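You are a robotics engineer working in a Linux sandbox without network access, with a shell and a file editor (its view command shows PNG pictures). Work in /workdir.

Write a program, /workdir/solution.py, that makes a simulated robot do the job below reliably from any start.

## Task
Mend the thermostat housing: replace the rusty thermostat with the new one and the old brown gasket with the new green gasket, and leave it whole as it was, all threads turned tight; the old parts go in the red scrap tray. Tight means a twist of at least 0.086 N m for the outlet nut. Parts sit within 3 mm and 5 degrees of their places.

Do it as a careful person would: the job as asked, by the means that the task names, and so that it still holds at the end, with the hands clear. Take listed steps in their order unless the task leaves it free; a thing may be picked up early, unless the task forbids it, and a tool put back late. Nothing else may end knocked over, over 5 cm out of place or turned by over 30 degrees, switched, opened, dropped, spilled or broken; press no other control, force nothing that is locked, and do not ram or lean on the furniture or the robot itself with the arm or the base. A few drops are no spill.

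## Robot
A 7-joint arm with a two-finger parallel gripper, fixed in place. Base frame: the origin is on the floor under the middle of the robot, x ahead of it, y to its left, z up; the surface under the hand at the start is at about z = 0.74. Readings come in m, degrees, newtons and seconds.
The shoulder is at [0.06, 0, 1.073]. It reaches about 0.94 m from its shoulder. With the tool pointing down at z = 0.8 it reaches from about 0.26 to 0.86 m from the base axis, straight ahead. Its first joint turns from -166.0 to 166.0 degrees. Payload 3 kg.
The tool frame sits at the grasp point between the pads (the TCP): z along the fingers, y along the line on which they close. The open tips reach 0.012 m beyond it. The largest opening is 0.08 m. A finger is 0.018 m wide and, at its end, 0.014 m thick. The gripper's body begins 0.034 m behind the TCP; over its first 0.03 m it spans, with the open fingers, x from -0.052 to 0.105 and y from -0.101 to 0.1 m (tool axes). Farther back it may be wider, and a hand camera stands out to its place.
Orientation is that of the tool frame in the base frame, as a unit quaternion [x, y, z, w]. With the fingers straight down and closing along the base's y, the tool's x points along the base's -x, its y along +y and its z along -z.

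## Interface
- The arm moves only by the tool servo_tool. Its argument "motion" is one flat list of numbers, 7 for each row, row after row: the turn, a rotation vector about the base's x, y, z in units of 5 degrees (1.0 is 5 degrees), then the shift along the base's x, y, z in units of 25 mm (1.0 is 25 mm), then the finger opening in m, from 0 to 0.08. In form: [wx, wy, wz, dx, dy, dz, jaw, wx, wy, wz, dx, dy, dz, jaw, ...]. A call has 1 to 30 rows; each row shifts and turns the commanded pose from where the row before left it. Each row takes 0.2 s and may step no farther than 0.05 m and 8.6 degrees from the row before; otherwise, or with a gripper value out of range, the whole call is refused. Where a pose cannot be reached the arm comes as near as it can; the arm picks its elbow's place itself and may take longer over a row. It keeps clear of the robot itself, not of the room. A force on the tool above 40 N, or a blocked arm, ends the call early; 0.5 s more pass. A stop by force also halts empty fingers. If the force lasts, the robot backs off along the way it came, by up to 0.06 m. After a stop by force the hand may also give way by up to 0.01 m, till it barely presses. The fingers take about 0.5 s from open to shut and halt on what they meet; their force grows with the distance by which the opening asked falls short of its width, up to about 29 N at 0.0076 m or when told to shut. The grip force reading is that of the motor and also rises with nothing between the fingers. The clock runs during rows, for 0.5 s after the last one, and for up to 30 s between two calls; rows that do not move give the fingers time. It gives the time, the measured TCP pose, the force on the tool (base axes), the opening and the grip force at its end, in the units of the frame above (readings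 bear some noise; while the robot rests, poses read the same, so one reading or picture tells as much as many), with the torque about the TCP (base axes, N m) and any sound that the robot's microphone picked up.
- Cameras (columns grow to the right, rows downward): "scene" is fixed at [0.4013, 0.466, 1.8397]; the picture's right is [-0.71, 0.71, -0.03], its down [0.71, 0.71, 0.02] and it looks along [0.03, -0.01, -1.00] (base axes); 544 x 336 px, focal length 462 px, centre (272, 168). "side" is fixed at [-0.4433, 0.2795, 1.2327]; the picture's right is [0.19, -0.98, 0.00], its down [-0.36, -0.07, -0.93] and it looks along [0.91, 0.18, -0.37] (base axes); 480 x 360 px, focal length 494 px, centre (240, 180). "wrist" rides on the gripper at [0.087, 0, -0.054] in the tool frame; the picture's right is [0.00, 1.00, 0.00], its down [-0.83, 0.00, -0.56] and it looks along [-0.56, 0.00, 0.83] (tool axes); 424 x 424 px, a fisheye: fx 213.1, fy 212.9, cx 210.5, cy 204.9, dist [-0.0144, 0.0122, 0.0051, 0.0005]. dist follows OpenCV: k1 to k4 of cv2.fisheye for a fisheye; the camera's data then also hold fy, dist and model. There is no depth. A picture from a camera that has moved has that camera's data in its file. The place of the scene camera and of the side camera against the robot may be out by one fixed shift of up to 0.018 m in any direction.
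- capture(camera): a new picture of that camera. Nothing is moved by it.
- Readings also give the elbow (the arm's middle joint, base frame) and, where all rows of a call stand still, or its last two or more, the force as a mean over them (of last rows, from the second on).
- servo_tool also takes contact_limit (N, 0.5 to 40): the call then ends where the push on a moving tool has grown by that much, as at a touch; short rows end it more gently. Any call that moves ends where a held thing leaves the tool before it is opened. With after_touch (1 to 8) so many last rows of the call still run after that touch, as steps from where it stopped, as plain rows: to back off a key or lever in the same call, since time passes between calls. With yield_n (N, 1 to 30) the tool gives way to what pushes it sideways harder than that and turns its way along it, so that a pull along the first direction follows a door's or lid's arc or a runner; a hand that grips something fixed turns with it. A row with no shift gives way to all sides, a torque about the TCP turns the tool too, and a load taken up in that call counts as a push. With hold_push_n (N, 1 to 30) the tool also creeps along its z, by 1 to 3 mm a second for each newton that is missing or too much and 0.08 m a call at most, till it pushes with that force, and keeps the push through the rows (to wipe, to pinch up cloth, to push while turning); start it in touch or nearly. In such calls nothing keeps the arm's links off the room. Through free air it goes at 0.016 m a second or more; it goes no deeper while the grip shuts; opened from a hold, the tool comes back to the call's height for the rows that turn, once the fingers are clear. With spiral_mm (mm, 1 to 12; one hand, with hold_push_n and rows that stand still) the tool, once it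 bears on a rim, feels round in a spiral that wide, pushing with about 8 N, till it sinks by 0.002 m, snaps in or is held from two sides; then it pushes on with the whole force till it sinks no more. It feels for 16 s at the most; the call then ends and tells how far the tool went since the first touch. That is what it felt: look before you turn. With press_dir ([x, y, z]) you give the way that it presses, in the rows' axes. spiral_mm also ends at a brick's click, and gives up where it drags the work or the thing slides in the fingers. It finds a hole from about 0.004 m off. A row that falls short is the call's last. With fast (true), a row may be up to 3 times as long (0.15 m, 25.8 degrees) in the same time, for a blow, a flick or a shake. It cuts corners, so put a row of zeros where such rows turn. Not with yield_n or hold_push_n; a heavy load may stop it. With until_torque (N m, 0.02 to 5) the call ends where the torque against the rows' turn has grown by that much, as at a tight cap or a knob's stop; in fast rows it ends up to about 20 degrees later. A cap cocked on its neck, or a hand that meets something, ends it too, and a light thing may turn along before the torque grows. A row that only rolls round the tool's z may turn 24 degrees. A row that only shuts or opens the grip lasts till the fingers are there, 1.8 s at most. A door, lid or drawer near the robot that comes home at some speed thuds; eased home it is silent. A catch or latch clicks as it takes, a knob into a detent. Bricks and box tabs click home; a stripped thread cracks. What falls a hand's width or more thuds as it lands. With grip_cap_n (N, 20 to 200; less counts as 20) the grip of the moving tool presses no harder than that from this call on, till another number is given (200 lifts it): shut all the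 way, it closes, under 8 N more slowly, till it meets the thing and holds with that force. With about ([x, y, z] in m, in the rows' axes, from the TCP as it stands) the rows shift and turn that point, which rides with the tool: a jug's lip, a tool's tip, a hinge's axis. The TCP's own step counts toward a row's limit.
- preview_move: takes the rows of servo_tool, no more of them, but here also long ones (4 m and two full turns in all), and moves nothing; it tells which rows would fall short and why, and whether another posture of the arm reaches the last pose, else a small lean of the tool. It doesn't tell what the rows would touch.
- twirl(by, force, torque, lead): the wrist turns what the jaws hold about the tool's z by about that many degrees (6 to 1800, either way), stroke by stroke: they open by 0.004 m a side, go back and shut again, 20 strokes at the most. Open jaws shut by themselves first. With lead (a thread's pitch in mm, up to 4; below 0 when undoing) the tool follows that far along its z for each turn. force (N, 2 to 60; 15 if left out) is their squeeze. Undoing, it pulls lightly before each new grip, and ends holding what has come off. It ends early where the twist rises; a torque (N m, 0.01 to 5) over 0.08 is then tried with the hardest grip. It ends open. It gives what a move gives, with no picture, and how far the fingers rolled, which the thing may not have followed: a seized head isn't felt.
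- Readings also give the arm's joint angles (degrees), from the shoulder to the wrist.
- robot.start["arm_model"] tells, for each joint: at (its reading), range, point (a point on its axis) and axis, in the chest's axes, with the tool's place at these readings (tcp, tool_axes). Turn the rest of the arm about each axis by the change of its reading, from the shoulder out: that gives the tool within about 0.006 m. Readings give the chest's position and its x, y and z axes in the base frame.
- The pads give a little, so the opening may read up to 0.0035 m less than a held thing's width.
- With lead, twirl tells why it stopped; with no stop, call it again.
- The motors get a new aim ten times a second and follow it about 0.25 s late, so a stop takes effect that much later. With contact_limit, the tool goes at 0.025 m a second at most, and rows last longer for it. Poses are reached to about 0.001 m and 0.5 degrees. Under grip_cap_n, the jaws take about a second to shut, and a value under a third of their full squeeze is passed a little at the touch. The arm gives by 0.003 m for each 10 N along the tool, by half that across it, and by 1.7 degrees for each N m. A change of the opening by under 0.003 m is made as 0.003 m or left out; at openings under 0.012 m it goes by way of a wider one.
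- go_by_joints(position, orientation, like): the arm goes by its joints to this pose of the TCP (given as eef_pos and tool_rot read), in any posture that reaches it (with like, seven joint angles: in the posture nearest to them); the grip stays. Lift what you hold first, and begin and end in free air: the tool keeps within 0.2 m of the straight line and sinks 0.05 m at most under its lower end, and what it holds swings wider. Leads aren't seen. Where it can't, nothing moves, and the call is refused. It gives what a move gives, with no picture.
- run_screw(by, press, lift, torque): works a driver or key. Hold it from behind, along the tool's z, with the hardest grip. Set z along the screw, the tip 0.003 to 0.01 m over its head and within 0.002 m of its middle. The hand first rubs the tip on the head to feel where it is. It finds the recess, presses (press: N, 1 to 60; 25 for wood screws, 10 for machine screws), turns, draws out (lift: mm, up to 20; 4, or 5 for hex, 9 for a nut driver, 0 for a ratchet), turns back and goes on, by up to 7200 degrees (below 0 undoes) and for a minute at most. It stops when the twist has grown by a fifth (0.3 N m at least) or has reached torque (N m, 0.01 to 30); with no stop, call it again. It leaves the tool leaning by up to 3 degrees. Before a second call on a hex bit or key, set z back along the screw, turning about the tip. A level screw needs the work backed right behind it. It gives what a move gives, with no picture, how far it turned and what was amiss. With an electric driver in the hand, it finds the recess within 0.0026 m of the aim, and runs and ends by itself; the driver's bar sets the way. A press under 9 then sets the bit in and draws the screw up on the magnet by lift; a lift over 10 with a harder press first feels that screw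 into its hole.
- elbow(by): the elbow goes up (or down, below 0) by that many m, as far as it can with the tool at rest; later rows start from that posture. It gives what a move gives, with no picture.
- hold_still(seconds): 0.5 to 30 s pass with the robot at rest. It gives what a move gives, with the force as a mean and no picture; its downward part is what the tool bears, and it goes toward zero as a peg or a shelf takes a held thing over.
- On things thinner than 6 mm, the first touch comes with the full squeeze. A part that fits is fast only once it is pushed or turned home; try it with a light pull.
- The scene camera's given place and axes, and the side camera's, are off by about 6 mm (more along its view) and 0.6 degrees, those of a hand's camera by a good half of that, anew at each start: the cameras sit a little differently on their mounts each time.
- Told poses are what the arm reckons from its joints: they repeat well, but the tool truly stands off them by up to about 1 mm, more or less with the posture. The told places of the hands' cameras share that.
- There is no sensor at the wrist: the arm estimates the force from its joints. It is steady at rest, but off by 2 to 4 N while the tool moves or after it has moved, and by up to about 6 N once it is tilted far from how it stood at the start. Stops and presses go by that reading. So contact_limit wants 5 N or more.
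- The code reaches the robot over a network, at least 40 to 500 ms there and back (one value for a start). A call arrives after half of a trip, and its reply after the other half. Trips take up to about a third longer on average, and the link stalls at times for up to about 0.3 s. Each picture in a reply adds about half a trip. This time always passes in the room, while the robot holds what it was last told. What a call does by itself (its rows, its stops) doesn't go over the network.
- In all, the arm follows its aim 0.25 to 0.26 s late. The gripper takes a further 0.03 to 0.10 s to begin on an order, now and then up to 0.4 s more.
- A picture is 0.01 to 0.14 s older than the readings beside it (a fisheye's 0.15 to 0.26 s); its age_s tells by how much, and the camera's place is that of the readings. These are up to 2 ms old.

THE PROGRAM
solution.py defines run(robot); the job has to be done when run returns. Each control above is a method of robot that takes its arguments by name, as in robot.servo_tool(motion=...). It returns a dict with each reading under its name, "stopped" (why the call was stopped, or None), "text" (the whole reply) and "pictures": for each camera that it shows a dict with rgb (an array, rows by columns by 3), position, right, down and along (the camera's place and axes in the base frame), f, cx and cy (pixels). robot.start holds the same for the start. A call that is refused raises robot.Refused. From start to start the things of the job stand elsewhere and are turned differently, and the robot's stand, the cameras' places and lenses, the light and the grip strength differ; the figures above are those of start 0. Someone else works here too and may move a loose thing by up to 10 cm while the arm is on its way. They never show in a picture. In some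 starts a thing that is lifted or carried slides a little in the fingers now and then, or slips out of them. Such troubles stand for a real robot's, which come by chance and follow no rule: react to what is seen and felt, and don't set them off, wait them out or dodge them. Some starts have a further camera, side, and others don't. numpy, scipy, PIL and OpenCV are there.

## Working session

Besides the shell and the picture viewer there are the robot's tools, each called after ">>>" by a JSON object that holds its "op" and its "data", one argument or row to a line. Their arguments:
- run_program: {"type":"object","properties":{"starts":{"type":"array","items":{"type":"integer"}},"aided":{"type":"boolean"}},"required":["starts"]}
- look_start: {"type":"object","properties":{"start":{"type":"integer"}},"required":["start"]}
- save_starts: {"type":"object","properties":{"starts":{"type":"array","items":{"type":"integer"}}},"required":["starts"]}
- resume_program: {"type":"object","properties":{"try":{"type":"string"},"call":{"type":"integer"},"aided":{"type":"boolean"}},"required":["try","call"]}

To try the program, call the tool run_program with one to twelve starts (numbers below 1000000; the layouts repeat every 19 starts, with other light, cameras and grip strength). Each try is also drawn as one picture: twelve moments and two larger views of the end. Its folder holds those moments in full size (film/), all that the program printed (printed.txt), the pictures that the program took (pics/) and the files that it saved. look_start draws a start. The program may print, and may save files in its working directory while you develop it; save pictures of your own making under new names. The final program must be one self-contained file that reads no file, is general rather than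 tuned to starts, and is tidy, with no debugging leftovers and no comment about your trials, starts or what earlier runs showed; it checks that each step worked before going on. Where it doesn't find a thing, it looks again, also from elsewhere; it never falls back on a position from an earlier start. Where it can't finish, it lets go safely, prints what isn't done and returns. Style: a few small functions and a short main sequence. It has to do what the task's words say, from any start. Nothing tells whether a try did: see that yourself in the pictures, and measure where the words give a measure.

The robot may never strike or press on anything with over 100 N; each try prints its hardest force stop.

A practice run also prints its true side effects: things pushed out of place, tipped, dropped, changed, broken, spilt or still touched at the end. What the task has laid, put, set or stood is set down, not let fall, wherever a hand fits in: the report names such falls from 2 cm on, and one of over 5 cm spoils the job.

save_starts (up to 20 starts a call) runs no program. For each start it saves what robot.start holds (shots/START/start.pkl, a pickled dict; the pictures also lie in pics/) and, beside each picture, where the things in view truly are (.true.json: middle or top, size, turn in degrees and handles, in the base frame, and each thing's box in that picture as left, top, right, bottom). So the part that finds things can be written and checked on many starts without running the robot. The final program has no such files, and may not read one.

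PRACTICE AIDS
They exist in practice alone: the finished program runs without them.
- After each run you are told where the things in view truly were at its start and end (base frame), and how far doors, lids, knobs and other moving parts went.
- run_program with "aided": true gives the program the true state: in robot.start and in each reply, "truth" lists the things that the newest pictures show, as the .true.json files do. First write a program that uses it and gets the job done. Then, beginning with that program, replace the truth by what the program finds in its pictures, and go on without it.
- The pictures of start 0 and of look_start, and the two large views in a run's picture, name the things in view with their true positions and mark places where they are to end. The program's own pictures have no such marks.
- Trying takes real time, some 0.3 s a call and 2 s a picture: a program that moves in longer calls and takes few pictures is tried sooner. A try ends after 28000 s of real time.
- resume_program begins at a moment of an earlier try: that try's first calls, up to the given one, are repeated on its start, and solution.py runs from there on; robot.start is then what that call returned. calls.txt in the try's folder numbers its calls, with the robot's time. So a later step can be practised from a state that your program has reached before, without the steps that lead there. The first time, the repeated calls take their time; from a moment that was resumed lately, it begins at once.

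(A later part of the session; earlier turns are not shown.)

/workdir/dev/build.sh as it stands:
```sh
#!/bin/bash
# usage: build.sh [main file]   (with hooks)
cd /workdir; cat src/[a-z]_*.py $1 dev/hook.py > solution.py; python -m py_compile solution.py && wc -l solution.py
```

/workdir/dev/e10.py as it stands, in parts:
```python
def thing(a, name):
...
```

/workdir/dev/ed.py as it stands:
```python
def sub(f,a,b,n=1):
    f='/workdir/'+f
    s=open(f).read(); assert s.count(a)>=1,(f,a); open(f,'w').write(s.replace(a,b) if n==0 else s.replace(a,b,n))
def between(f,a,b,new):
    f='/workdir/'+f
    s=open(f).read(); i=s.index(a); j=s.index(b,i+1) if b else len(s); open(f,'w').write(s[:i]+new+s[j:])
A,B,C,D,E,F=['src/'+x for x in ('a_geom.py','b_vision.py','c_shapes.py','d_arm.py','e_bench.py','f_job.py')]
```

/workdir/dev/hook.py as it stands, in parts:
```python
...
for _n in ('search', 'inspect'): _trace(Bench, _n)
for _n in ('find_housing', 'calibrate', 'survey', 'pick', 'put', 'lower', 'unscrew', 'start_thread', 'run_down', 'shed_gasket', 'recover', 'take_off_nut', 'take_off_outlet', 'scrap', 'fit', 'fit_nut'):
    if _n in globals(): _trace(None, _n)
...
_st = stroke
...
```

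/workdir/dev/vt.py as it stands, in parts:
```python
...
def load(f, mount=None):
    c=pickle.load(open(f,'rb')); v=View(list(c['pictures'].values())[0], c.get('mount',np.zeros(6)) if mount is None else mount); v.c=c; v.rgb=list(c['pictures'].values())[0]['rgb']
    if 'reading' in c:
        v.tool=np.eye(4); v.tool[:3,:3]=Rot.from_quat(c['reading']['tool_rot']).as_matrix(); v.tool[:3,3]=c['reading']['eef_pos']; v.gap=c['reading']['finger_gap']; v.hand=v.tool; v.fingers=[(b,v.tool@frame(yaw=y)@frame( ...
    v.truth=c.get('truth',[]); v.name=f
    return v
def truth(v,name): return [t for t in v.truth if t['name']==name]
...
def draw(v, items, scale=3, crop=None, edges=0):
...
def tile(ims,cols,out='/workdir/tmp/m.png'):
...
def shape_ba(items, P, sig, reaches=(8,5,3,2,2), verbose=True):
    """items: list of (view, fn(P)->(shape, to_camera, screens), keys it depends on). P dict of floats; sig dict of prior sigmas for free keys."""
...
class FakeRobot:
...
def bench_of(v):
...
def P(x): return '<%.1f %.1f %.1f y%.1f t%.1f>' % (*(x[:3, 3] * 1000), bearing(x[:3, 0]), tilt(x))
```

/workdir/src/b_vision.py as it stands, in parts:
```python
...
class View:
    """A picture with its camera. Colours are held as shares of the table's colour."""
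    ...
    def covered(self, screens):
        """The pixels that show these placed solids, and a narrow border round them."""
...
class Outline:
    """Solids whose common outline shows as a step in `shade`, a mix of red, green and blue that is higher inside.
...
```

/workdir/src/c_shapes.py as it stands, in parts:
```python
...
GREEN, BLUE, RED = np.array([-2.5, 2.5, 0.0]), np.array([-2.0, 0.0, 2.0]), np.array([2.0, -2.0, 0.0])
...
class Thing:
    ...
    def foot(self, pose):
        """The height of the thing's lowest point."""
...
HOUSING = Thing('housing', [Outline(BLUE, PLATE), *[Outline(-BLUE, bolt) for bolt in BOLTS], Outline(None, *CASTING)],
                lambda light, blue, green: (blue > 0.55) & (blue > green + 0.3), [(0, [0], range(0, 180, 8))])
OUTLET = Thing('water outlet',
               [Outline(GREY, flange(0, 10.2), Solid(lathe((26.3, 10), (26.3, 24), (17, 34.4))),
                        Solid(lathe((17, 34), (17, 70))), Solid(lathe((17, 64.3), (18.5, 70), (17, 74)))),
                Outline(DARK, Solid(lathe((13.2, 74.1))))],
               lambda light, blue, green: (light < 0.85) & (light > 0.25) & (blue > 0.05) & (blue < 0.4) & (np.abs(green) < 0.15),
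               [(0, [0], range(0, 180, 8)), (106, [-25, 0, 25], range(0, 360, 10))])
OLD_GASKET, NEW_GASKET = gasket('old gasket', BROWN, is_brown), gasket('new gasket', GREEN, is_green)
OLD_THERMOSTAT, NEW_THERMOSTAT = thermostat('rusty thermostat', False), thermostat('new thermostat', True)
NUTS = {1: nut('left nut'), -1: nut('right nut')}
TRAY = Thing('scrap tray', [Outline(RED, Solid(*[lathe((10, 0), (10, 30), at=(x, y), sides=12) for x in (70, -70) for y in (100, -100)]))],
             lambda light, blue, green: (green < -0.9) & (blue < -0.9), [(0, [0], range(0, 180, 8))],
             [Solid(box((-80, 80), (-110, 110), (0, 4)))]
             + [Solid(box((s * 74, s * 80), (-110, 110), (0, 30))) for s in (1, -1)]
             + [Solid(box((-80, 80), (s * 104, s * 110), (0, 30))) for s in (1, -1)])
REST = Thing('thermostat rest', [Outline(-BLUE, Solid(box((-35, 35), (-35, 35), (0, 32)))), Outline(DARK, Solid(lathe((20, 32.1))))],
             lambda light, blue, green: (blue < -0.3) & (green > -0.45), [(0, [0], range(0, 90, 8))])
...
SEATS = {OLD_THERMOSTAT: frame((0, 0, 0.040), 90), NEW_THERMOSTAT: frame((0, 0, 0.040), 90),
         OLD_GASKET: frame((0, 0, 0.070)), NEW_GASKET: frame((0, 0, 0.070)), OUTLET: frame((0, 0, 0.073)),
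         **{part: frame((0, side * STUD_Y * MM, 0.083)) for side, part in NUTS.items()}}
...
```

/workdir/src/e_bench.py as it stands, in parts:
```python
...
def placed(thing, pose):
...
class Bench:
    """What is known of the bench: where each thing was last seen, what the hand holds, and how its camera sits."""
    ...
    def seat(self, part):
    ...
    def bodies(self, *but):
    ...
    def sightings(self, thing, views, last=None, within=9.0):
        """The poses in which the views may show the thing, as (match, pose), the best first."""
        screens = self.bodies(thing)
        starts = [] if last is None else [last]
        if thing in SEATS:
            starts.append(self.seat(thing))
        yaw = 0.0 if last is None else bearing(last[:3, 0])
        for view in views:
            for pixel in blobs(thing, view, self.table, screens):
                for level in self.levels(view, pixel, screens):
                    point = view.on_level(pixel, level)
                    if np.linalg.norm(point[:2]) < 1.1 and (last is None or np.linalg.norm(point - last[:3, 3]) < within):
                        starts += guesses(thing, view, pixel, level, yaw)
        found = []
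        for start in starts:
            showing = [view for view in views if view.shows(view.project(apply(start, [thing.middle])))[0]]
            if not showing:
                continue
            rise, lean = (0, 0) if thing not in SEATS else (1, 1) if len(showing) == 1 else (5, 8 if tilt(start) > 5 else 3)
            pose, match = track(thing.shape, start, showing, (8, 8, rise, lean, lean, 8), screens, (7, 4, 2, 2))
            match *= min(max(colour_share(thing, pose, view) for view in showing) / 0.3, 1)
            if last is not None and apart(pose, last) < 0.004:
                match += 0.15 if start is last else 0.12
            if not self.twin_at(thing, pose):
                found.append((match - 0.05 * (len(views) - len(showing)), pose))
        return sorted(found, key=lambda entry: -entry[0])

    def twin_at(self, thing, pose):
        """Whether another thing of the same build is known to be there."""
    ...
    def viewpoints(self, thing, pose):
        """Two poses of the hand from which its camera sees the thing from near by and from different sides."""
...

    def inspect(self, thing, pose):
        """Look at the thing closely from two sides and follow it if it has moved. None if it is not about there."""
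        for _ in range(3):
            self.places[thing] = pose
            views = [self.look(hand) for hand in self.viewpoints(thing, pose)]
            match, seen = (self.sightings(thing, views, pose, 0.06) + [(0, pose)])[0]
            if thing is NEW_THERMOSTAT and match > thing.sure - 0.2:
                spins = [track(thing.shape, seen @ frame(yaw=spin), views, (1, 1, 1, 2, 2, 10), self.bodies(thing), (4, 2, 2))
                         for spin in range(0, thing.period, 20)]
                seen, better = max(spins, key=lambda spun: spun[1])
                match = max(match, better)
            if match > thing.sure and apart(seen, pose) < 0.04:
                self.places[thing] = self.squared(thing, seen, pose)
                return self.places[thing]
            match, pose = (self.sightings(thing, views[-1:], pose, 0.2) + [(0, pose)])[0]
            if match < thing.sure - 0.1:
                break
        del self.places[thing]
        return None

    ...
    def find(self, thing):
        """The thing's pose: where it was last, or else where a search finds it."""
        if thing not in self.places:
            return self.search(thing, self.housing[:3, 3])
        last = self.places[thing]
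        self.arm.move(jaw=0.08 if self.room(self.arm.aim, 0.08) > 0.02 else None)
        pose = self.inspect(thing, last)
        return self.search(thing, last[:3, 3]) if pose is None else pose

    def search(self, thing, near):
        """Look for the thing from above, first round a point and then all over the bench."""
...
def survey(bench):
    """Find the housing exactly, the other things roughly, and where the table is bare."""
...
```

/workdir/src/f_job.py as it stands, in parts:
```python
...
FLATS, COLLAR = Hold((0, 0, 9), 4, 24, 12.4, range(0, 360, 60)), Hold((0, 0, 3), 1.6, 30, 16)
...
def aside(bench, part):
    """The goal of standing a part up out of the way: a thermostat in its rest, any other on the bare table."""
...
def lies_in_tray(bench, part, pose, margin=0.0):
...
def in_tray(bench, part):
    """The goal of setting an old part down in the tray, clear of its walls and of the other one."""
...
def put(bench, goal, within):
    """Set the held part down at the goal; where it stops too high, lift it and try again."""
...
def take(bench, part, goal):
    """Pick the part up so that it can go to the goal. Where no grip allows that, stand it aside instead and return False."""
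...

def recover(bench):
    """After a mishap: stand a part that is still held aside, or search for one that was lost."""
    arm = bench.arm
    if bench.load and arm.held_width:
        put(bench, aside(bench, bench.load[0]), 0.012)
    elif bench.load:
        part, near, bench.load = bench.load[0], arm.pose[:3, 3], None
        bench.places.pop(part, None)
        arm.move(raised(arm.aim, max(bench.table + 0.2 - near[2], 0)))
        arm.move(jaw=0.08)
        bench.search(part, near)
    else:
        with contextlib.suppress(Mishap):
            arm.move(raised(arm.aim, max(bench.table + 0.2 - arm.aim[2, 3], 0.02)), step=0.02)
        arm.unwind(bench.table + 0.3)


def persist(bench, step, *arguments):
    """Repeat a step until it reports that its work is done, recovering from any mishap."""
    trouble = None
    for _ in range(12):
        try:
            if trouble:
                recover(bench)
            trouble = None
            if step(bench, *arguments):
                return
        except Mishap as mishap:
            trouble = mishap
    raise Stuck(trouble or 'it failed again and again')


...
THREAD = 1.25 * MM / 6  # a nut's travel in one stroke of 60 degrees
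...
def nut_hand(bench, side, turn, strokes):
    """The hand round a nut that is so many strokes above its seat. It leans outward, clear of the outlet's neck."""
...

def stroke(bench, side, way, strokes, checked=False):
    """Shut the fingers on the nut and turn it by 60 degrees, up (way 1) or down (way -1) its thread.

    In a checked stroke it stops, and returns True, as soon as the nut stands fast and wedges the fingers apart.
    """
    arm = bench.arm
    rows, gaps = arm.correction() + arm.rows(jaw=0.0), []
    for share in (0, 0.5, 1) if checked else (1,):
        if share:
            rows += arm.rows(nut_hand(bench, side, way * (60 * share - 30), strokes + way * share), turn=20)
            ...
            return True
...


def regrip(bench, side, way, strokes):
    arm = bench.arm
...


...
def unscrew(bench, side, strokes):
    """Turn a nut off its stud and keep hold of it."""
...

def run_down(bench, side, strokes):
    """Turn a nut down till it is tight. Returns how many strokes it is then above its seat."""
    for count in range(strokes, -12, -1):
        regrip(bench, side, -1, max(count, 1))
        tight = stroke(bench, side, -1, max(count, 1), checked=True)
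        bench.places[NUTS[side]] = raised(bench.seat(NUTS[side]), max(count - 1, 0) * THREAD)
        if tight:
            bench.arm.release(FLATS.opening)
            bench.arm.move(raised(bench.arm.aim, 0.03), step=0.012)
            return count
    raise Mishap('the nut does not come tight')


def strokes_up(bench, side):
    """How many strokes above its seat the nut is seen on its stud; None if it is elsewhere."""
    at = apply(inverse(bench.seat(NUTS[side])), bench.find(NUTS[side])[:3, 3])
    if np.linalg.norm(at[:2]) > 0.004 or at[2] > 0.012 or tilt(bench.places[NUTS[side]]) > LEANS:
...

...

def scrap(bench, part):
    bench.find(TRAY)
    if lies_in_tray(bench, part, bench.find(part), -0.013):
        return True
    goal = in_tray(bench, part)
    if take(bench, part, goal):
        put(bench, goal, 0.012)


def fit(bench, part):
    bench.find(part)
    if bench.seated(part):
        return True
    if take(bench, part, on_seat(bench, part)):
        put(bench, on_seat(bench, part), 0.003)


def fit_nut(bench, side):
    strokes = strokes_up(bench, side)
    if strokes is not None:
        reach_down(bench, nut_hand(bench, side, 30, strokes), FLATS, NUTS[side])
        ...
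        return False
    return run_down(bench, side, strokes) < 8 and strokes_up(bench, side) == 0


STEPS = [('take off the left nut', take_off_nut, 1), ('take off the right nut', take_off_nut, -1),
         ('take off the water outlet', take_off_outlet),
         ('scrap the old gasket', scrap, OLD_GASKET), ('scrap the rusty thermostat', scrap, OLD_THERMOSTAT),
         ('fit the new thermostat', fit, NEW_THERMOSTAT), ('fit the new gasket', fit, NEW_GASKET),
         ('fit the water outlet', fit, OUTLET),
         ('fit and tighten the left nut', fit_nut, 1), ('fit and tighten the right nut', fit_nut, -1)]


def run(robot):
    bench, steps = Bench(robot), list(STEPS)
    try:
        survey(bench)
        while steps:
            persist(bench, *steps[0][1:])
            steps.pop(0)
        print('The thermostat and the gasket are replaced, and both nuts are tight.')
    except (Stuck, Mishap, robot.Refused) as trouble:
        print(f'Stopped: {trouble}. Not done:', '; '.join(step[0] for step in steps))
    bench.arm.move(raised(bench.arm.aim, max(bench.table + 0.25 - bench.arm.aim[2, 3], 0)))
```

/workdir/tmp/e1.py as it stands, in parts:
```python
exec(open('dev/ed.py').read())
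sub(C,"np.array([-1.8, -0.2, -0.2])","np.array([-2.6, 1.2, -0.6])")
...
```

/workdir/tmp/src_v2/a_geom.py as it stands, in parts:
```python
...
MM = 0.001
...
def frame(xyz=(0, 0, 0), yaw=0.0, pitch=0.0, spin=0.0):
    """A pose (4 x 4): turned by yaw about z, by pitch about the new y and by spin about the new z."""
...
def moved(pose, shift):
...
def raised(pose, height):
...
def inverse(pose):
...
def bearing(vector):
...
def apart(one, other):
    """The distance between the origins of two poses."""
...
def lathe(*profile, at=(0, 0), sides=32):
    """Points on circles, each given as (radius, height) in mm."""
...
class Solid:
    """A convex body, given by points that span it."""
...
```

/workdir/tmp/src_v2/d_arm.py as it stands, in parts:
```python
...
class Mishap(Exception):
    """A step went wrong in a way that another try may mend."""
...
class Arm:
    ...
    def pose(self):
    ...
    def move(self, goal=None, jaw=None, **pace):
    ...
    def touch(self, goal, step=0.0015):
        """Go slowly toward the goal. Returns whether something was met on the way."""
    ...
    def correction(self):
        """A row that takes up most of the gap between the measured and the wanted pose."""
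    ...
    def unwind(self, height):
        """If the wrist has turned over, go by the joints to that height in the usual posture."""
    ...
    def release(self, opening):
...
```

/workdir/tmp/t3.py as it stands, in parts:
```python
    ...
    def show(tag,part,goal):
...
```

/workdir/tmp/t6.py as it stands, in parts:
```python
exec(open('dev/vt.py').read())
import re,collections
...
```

```bash
cd /workdir && cat > tmp/e2.py <<'E'
exec(open('dev/ed.py').read())
sub(E,'''            if last is not None and apart(pose, last) < 0.004:
                match += 0.15 if start is last else 0.12
            if not self.twin_at(thing, pose):
                found.append((match - 0.05 * (len(views) - len(showing)), pose))
''','''            if not self.twin_at(thing, pose):
                found.append((match + 0.03 * (start is last) - 0.05 * (len(views) - len(showing)), pose))
''')
sub(E,'''    def inspect(self, thing, pose):
        """Look at the thing closely from two sides and follow it if it has moved. None if it is not about there."""
        for _ in range(3):
''','''    def inspect(self, thing, pose, trust=0.0):
        """Look at the thing closely from two sides and follow it if it has moved. None if it is not about there.

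        Right at the given pose its match may fall short by `trust`.
        """
        for bonus in (trust, 0, 0):
''')
sub(E,"            if match > thing.sure and apart(seen, pose) < 0.04:","            if match + bonus * (apart(seen, pose) < 0.004) > thing.sure and apart(seen, pose) < 0.04:")
sub(E,"pose = self.inspect(thing, last)","pose = self.inspect(thing, last, 0.15)")
between(F,"def stroke(","def regrip(",'''def stroke(bench, side, way, strokes, stops=(1,)):
    """Shut the fingers on the nut and turn it by 60 degrees, up (way 1) or down (way -1) its thread.

    Returns the gaps between the fingers at those shares of the stroke.
    """
    arm = bench.arm
    rows, gaps = arm.correction() + arm.rows(jaw=0.0), []
    for share in stops:
        rows += arm.rows(nut_hand(bench, side, way * (60 * share - 30), strokes + way * share), turn=20)
        arm.run(rows, fast=True)
        rows, gaps = [], gaps + [arm.gap]
        if arm.gap < FLATS.width / 2:
            raise Mishap('the nut is not on its stud')
    return gaps


''')
between(F,"def run_down(","def strokes_up(",'''def run_down(bench, side, strokes):
    """Turn a nut down till, in two strokes running, it stands fast and its corners wedge the fingers apart."""
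    flats, wedged = FLATS.width, 0
    for count in range(strokes, -15, -1):
        regrip(bench, side, -1, max(count, 1))
        gaps = stroke(bench, side, -1, max(count, 1), (0.5, 1))
        bench.places[NUTS[side]] = raised(bench.seat(NUTS[side]), max(count - 1, 0) * THREAD)
        flats = min(flats, *gaps)
        wedged = wedged + 1 if max(gaps) > flats + 0.0008 else 0
        if wedged == 2:
            bench.arm.release(FLATS.opening)
            return bench.arm.move(raised(bench.arm.aim, 0.03), step=0.012)
    raise Mishap('the nut does not come tight')


''')
between(F,"def scrap(","def fit(",'''def scrap(bench, part):
    bench.find(TRAY)
    if lies_in_tray(bench, part, bench.find(part), -0.013):
        return True
    goal = in_tray(bench, part)
    if take(bench, part, goal):
        put(bench, goal, 0.012)


def take_out(bench, part):
    """Scrap an old part. If that fails once it is out of the housing, the work goes on and it gets another try at the end."""
    try:
        return scrap(bench, part)
    except Stuck:
        if part in bench.places and part.foot(bench.places[part]) > bench.table + 0.03:
            raise
        return True


''')
between(F,"    return run_down(bench, side, strokes) < 8","STEPS =",'''    run_down(bench, side, strokes)
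    strokes = strokes_up(bench, side)
    if strokes is not None and strokes >= 12:
        unscrew(bench, side, strokes)
        put(bench, aside(bench, NUTS[side]), 0.012)
    return strokes is not None and strokes < 12


''')
between(F,"STEPS =",None,'''STEPS = [('take off the left nut', take_off_nut, 1), ('take off the right nut', take_off_nut, -1),
         ('take off the water outlet', take_off_outlet),
         ('take out the old gasket', take_out, OLD_GASKET), ('take out the rusty thermostat', take_out, OLD_THERMOSTAT),
         ('fit the new thermostat', fit, NEW_THERMOSTAT), ('fit the new gasket', fit, NEW_GASKET),
         ('fit the water outlet', fit, OUTLET),
         ('fit and tighten the left nut', fit_nut, 1), ('fit and tighten the right nut', fit_nut, -1),
         ('leave the old gasket in the tray', scrap, OLD_GASKET),
         ('leave the rusty thermostat in the tray', scrap, OLD_THERMOSTAT)]


def withdraw(bench):
    """Set down what the hand still holds, if need be right where it is, and lift the hand clear."""
    arm = bench.arm
    carry_on = contextlib.suppress(Mishap, Stuck, arm.robot.Refused)
    with carry_on:
        if arm.held_width:
            recover(bench)
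    with carry_on:
        if arm.held_width:
            arm.touch(raised(arm.aim, bench.table - arm.aim[2, 3]), 0.004)
    with carry_on:
        back_off(bench, 0.25)


def run(robot):
    bench, steps = Bench(robot), list(STEPS)
    try:
        survey(bench)
        while steps:
            persist(bench, *steps[0][1:])
            steps.pop(0)
        print('The thermostat and the gasket are replaced, both nuts are tight and the old parts lie in the tray.')
    except (Stuck, Mishap, robot.Refused) as trouble:
        print(f'Stopped: {trouble}. Not done:', '; '.join(step[0] for step in steps))
    withdraw(bench)
''')
between(F,"def recover(","def persist(",'''def back_off(bench, height):
    """Let go and lift the hand to that height over the table."""
    arm = bench.arm
    arm.release(min(max(arm.jaw, arm.gap + 0.01), 0.08))
    arm.move(raised(arm.aim, max(bench.table + height - arm.aim[2, 3], 0.02)), step=0.02)


def recover(bench):
    """After a mishap: stand a part that is still held aside, or back off and search for one that was lost."""
    arm = bench.arm
    if arm.held_width:
        return put(bench, aside(bench, bench.load[0]), 0.012)
    near, lost, bench.load = arm.pose[:3, 3], bench.load and bench.load[0], None
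    bench.places.pop(lost, None)
    with contextlib.suppress(Mishap):
        back_off(bench, 0.2)
    arm.unwind(bench.table + 0.3)
    if lost:
        arm.move(jaw=0.08)
        bench.search(lost, near)


''')
sub('dev/hook.py','''def stroke(bench, side, way, strokes, checked=False):
    a = bench.arm; e = (1000 * (a.pose - a.aim)[:3, 3]).round(1); r = _st(bench, side, way, strokes, checked)''','''def stroke(bench, side, way, strokes, *more):
    a = bench.arm; e = (1000 * (a.pose - a.aim)[:3, 3]).round(1); r = _st(bench, side, way, strokes, *more)''')
sub('dev/hook.py',"'scrap', 'fit'","'scrap', 'withdraw', 'fit'")
sub('dev/vt.py',"if v.dist is not None else ()","if v.dist is not None else []; v.open&=~v.covered(v.fingers)")
E
python tmp/e2.py && dev/build.sh && grep -n "bench.places\[other\]" src/f_job.py
```

```text
1533 solution.py
121:    others = [body for other in (OLD_GASKET, OLD_THERMOSTAT) if other is not part for body in placed(other, bench.places[other])]
```

```bash
cd /workdir && python - <<'E'
exec(open('dev/ed.py').read())
sub(F,"    others = [body for other in (OLD_GASKET, OLD_THERMOSTAT) if other is not part for body in placed(other, bench.places[other])]\n","    others = bench.bodies(part, TRAY)\n")
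E
dev/build.sh; cat > tmp/t7.py <<'E'
exec(open('dev/vt.py').read())
import time
for r,ns,t in [('014_start5',(41,42),NEW_THERMOSTAT),('014_start18',(36,37),OLD_THERMOSTAT),('014_start2',(37,38),OLD_THERMOSTAT),('014_start2',(29,30),TRAY),('014_start2',(1,2,3),TRAY),('014_start2',(1,2,3),REST),('014_start2',(1,2,3),NEW_THERMOSTAT),('014_start2',(1,2,3),NEW_GASKET),('014_start2',(1,2,3),NUTS[1]),('014_start2',(0,),HOUSING)]:
    b=bench_of(load(f'runs/{r}/v{max(ns[0],8)}.pkl')); vs=[load(f'runs/{r}/v{i}.pkl',b.mount) for i in ns]; t0=time.time()
    print(t.name,[(round(m,2),P(p)) for m,p in b.sightings(t,vs,b.places[t] if ns[0]>5 else None)[:3]],round(time.time()-t0,1))
    if ns[0]>5:
        t0=time.time(); print('   ',[P(inverse(frame(b.places[t][:3,3],bearing(b.places[t][:3,3]-b.arm.shoulder)))@h) for h in b.viewpoints(t,b.places[t])],round(time.time()-t0,1))
for s in range(19):
    st=pickle.load(open(f'shots/{s}/start.pkl','rb')); b=Bench(FakeRobot()); print(s,[round(max([m for m,p in b.sightings(HOUSING,[View(p)])]+[0]),2) for p in st['pictures'].values()],end='; ')
E
python tmp/t7.py
```

```text
1533 solution.py
new thermostat [(np.float64(0.57), '<409.4 551.0 779.9 y131.3 t1.3>'), (np.float64(0.54), '<409.4 551.0 779.9 y131.3 t1.3>'), (np.float64(0.37), '<465.4 423.2 745.3 y21.1 t65.9>')] 8.7
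    ['<0.0 -0.1 101.0 y-0.0 t180.0>', '<0.0 -0.1 101.0 y-90.0 t180.0>'] 0.1
rusty thermostat [(np.float64(0.61), '<596.5 219.3 742.3 y60.2 t2.1>'), (np.float64(0.58), '<596.5 219.3 742.3 y60.1 t2.1>'), (np.float64(0.18), '<604.6 217.6 751.4 y62.8 t62.0>')] 0.3
    ['<0.0 0.3 90.8 y-150.0 t180.0>', '<0.0 0.3 90.8 y-60.0 t180.0>'] 0.1
rusty thermostat [(np.float64(0.85), '<198.5 856.8 752.8 y-100.9 t59.4>'), (np.float64(0.5), '<273.5 812.0 756.0 y90.5 t49.8>'), (np.float64(0.46), '<186.0 829.9 753.7 y122.5 t59.0>')] 0.3
    ['<-63.0 13.1 82.0 y-149.0 t180.0>', '<-63.0 13.1 82.0 y151.0 t180.0>'] 0.1
scrap tray [(np.float64(0.48), '<276.9 832.4 734.6 y45.7 t3.0>'), (np.float64(0.02), '<322.4 874.0 743.5 y141.8 t0.0>'), (np.float64(0.0), '<284.7 876.1 739.7 y-138.8 t0.0>')] 0.3
    ['<-79.6 -0.6 100.2 y150.0 t180.0>', '<-79.6 -0.6 100.2 y-150.0 t180.0>'] 0.1
scrap tray [(np.float64(0.53), '<277.5 827.8 739.7 y45.1 t0.0>'), (np.float64(0.53), '<277.5 827.8 739.7 y45.1 t0.0>'), (np.float64(0.23), '<252.0 853.5 739.7 y44.9 t0.0>')] 0.3
thermostat rest [(np.float64(0.88), '<586.2 459.0 739.7 y45.6 t0.0>'), (np.float64(0.88), '<586.2 459.0 739.7 y45.6 t0.0>'), (np.float64(0.88), '<586.2 459.0 739.7 y45.6 t0.0>')] 0.9
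new thermostat [(np.float64(0.74), '<341.7 594.8 738.2 y-5.6 t0.6>'), (np.float64(0.74), '<341.6 594.9 738.3 y172.5 t0.5>'), (np.float64(0.74), '<341.7 594.9 738.3 y172.5 t0.6>')] 6.5
new gasket [(np.float64(0.87), '<580.5 249.2 739.2 y33.2 t1.2>'), (np.float64(0.87), '<580.5 249.2 739.2 y33.2 t1.2>'), (np.float64(0.84), '<580.4 249.3 743.9 y33.1 t178.2>')] 0.8
left nut [(np.float64(0.64), '<443.8 658.9 822.0 y45.5 t0.3>'), (np.float64(0.6), '<442.7 658.4 833.1 y-131.6 t176.2>'), (np.float64(0.6), '<443.7 658.6 823.0 y23.9 t0.2>')] 4.3
housing [(np.float64(0.6), '<481.2 622.0 739.7 y45.2 t0.0>'), (np.float64(0.13), '<497.2 577.5 812.5 y45.2 t0.0>')] 0.3
0 [np.float64(0.52), np.float64(0.57), np.float64(0.12)]; 1 [np.float64(0.63), np.float64(0.49), np.float64(0.22)]; 2 [np.float64(0.21), np.float64(0.41), np.float64(0.08)]; 3 [np.float64(0.53), np.float64(0.11), np.float64(0.31)]; 4 [np.float64(0.77), np.float64(0.31), np.float64(0.5)]; 5 [np.float64(0.66), np.float64(0.55), np.float64(0.56)]; 6 [np.float64(0.73), np.float64(0.68), np.float64(0.19)]; 7 [np.float64(0.65), np.float64(0.54), np.float64(0.54)]; 8 [np.float64(0.46), np.float64(0.62), np.float64(0.17)]; 9 [np.float64(0.34), np.float64(0.58), np.float64(0.26)]; 10 [np.float64(0.68), np.float64(0.38), np.float64(0.35)]; 11 [np.float64(0.47), np.float64(0.24), np.float64(0.38)]; 12 [np.float64(0.47), np.float64(0.41), np.float64(0.58)]; 13 [np.float64(0.55), np.float64(0.58), np.float64(0.13)]; 14 [np.float64(0.3), np.float64(0.07), np.float64(0.46)]; 15 [np.float64(0.26), np.float64(0.63), np.float64(0.42)]; 16 [np.float64(0.25), np.float64(0.63), np.float64(0.46)]; 17 [np.float64(0.22), np.float64(0.22), np.float64(0.22)]; 18 [np.float64(0.49), np.float64(0.41), np.float64(0.22)]; 
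```

```bash
cd /workdir && cat > tmp/t8.py <<'E'
exec(open('dev/vt.py').read())
items=[]
def shape(P): return [Outline(RED, Solid(*[lathe((P['r0'], 0), at=(x*P['x0'], y*P['y0']), sides=16) for x in (1,-1) for y in (1,-1)],*[lathe((P['r1'], P['h']), at=(x*P['x1'], y*P['y1']), sides=16) for x in (1,-1) for y in (1,-1)]))]
Pm=dict(r0=10,r1=10,x0=70,x1=70,y0=100,y1=100,h=30); show=[]
for r,ns in [('014_start2',(1,2,29,30,35,36)),('014_start5',(1,2,29,30,35,36)),('014_start18',(1,2,36,37))]:
    b=bench_of(load(f'runs/{r}/v8.pkl'))
    for n in ns:
        v=load(f'runs/{r}/v{n}.pkl',b.mount); t=truth(v,'red scrap tray')
        if not t: continue
        pose=frame([*t[0]['centre'][:2],0.74],t[0]['yaw']+90); k='d'+r[-1]
        for a in 'xy': Pm[k+a]=0
        items.append((v,lambda P,v=v,pose=pose,k=k:(shape(P),inverse(v.pose)@moved(pose,[P[k+'x']*MM,P[k+'y']*MM,0]),v.fingers),list(Pm))); show.append((v,pose))
Pm=shape_ba(items,Pm,{k:(1 if k[0]=='d' else 5) for k in Pm}); print({k:round(float(x),1) for k,x in Pm.items()})
tile([draw(v,[(shape(Pm),p)],scale=1.3,edges=3) for v,p in show[1:9]],4)
E
python tmp/t8.py
```

```text
reach 8 n 3343 good 0.9 mad 0.318
reach 5 n 3318 good 0.94 mad 0.289
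reach 3 n 3316 good 0.95 mad 0.282
reach 2 n 3314 good 0.95 mad 0.27
reach 2 n 3315 good 0.95 mad 0.268
{'r0': 7.6, 'r1': 11.7, 'x0': 69.4, 'x1': 68.0, 'y0': 100.5, 'y1': 98.0, 'h': 28.3, 'd2x': -0.1, 'd2y': -0.5, 'd5x': 0.2, 'd5y': -1.4, 'd8x': -0.7, 'd8y': 0.1}
```

View /workdir/tmp/m.png

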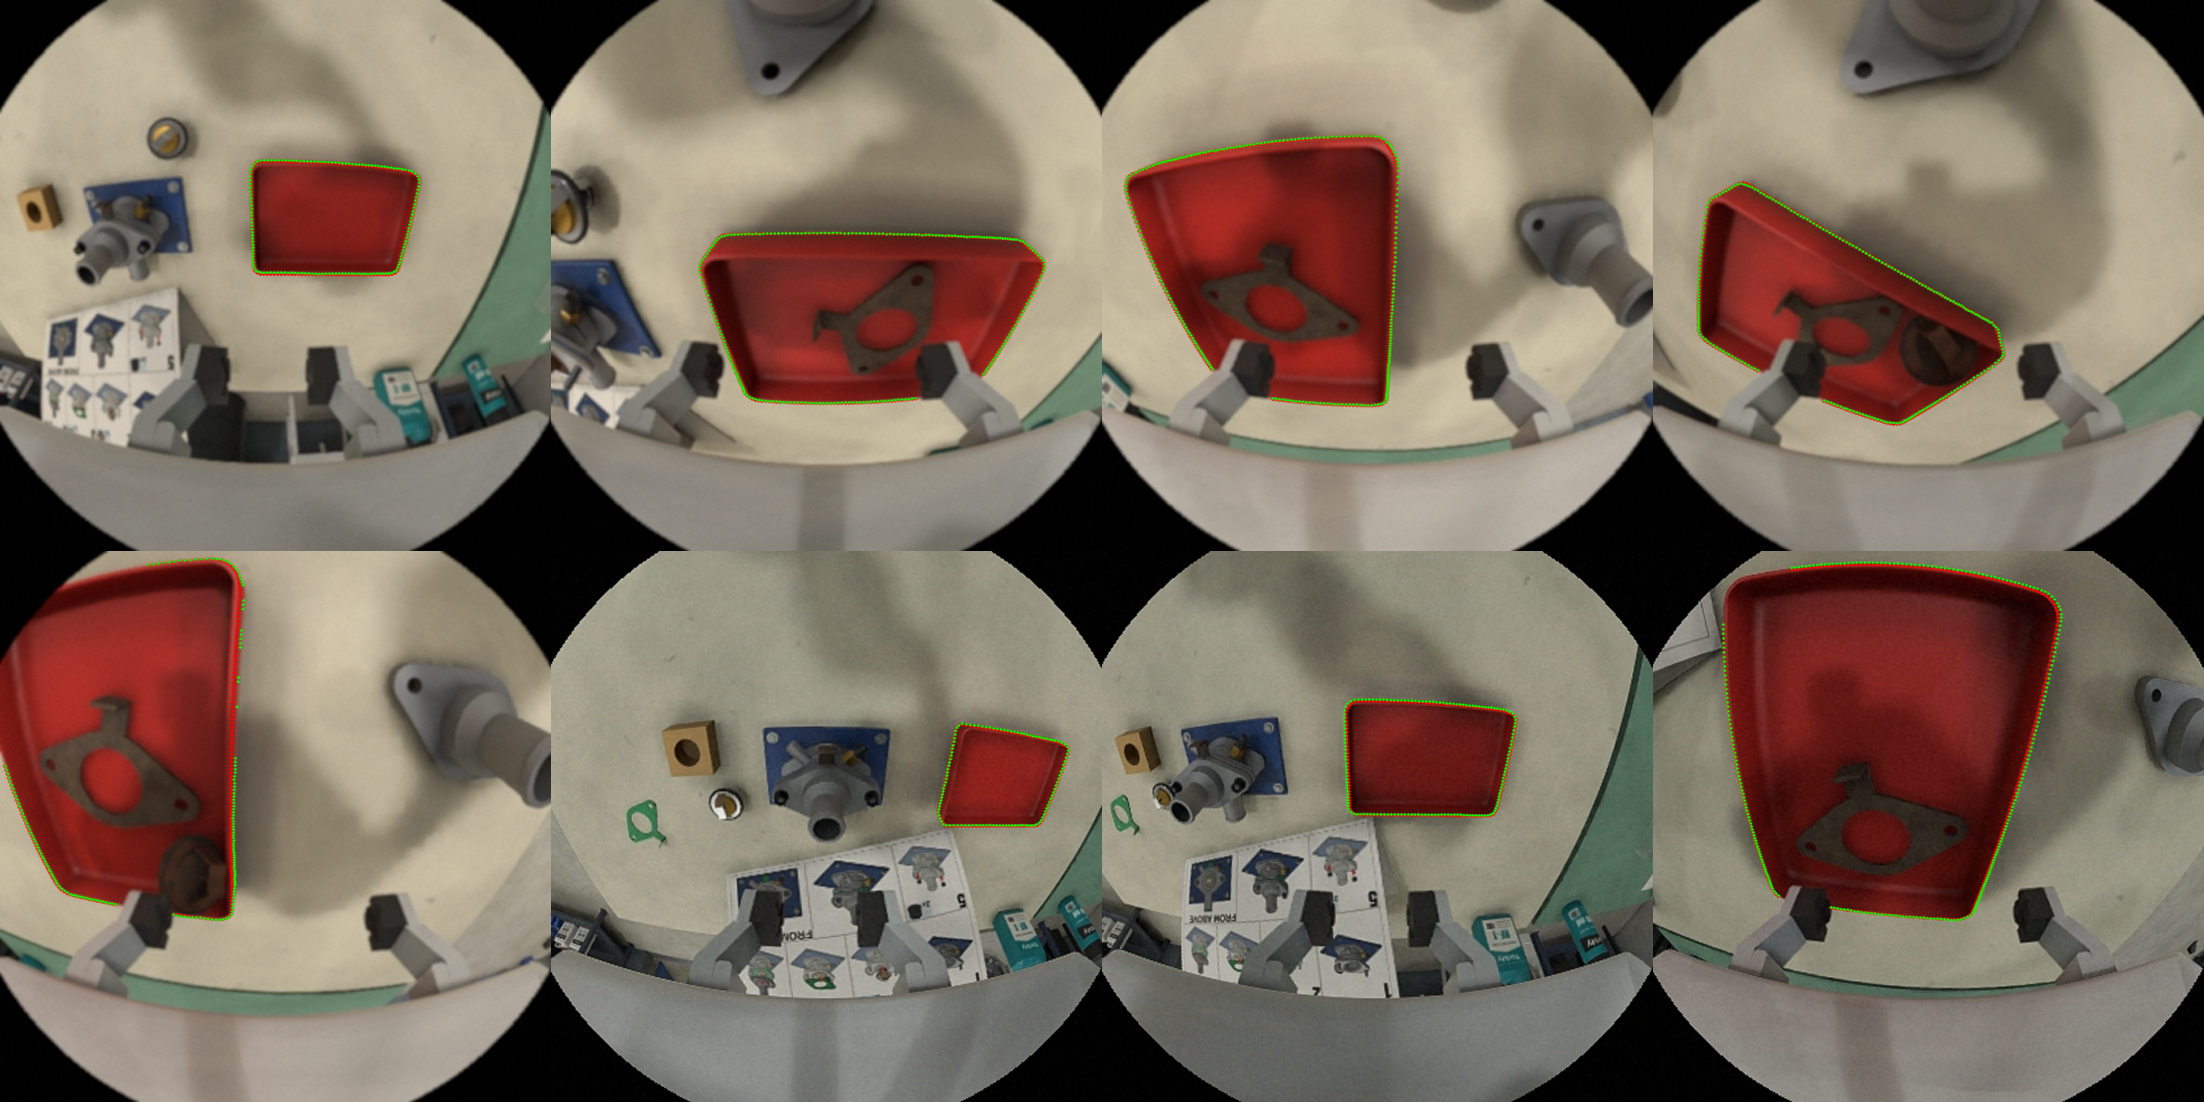

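```bash
cd /workdir && python - <<'E'
exec(open('dev/ed.py').read())
sub(C,"lathe((10, 0), (10, 30), at=(x, y), sides=12) for x in (70, -70) for y in (100, -100)","lathe((9.5, 0), (11.7, 28.3), at=(x, y), sides=16) for x in (68, -68) for y in (98, -98)")
sub(E,"(0, 0) if thing not in SEATS else","(0, 0) if thing in (TRAY, REST) else")
sub(E,"            if not self.twin_at(thing, pose):\n","            if thing.foot(pose) > self.table - 0.008 and not self.twin_at(thing, pose):\n")
E
dev/build.sh; sed -i '/^for s in range(19)/,$d' tmp/t7.py; python tmp/t7.py | cut -c1-150 | sed -n '7,16p'
```

```text
1533 solution.py
scrap tray [(np.float64(0.28), '<294.0 845.0 739.7 y-134.7 t0.0>'), (np.float64(0.02), '<322.4 869.5 743.5 y140.2 t0.0>')] 0.3
    ['<-79.6 -0.6 100.2 y150.0 t180.0>', '<-79.6 -0.6 100.2 y-150.0 t180.0>'] 0.1
scrap tray [(np.float64(0.84), '<275.3 826.0 739.7 y45.0 t0.0>'), (np.float64(0.84), '<275.3 826.0 739.7 y45.0 t0.0>'), (np.float64(0.4), '<252.6 849.
thermostat rest [(np.float64(0.88), '<586.2 459.0 739.7 y45.6 t0.0>'), (np.float64(0.88), '<586.2 459.0 739.7 y45.6 t0.0>'), (np.float64(0.88), '<586.
new thermostat [(np.float64(0.74), '<341.7 594.8 738.2 y-5.6 t0.6>'), (np.float64(0.74), '<341.6 594.9 738.3 y172.5 t0.5>'), (np.float64(0.74), '<341.
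new gasket [(np.float64(0.87), '<580.5 249.2 739.2 y33.2 t1.2>'), (np.float64(0.87), '<580.5 249.2 739.2 y33.2 t1.2>')] 0.7
left nut [(np.float64(0.64), '<443.8 658.9 822.0 y45.5 t0.3>'), (np.float64(0.6), '<442.7 658.4 833.1 y-131.6 t176.2>'), (np.float64(0.6), '<443.7 658
housing [(np.float64(0.6), '<481.3 622.1 739.3 y45.2 t0.2>'), (np.float64(0.13), '<497.2 577.5 812.6 y45.2 t0.1>')] 0.3
```

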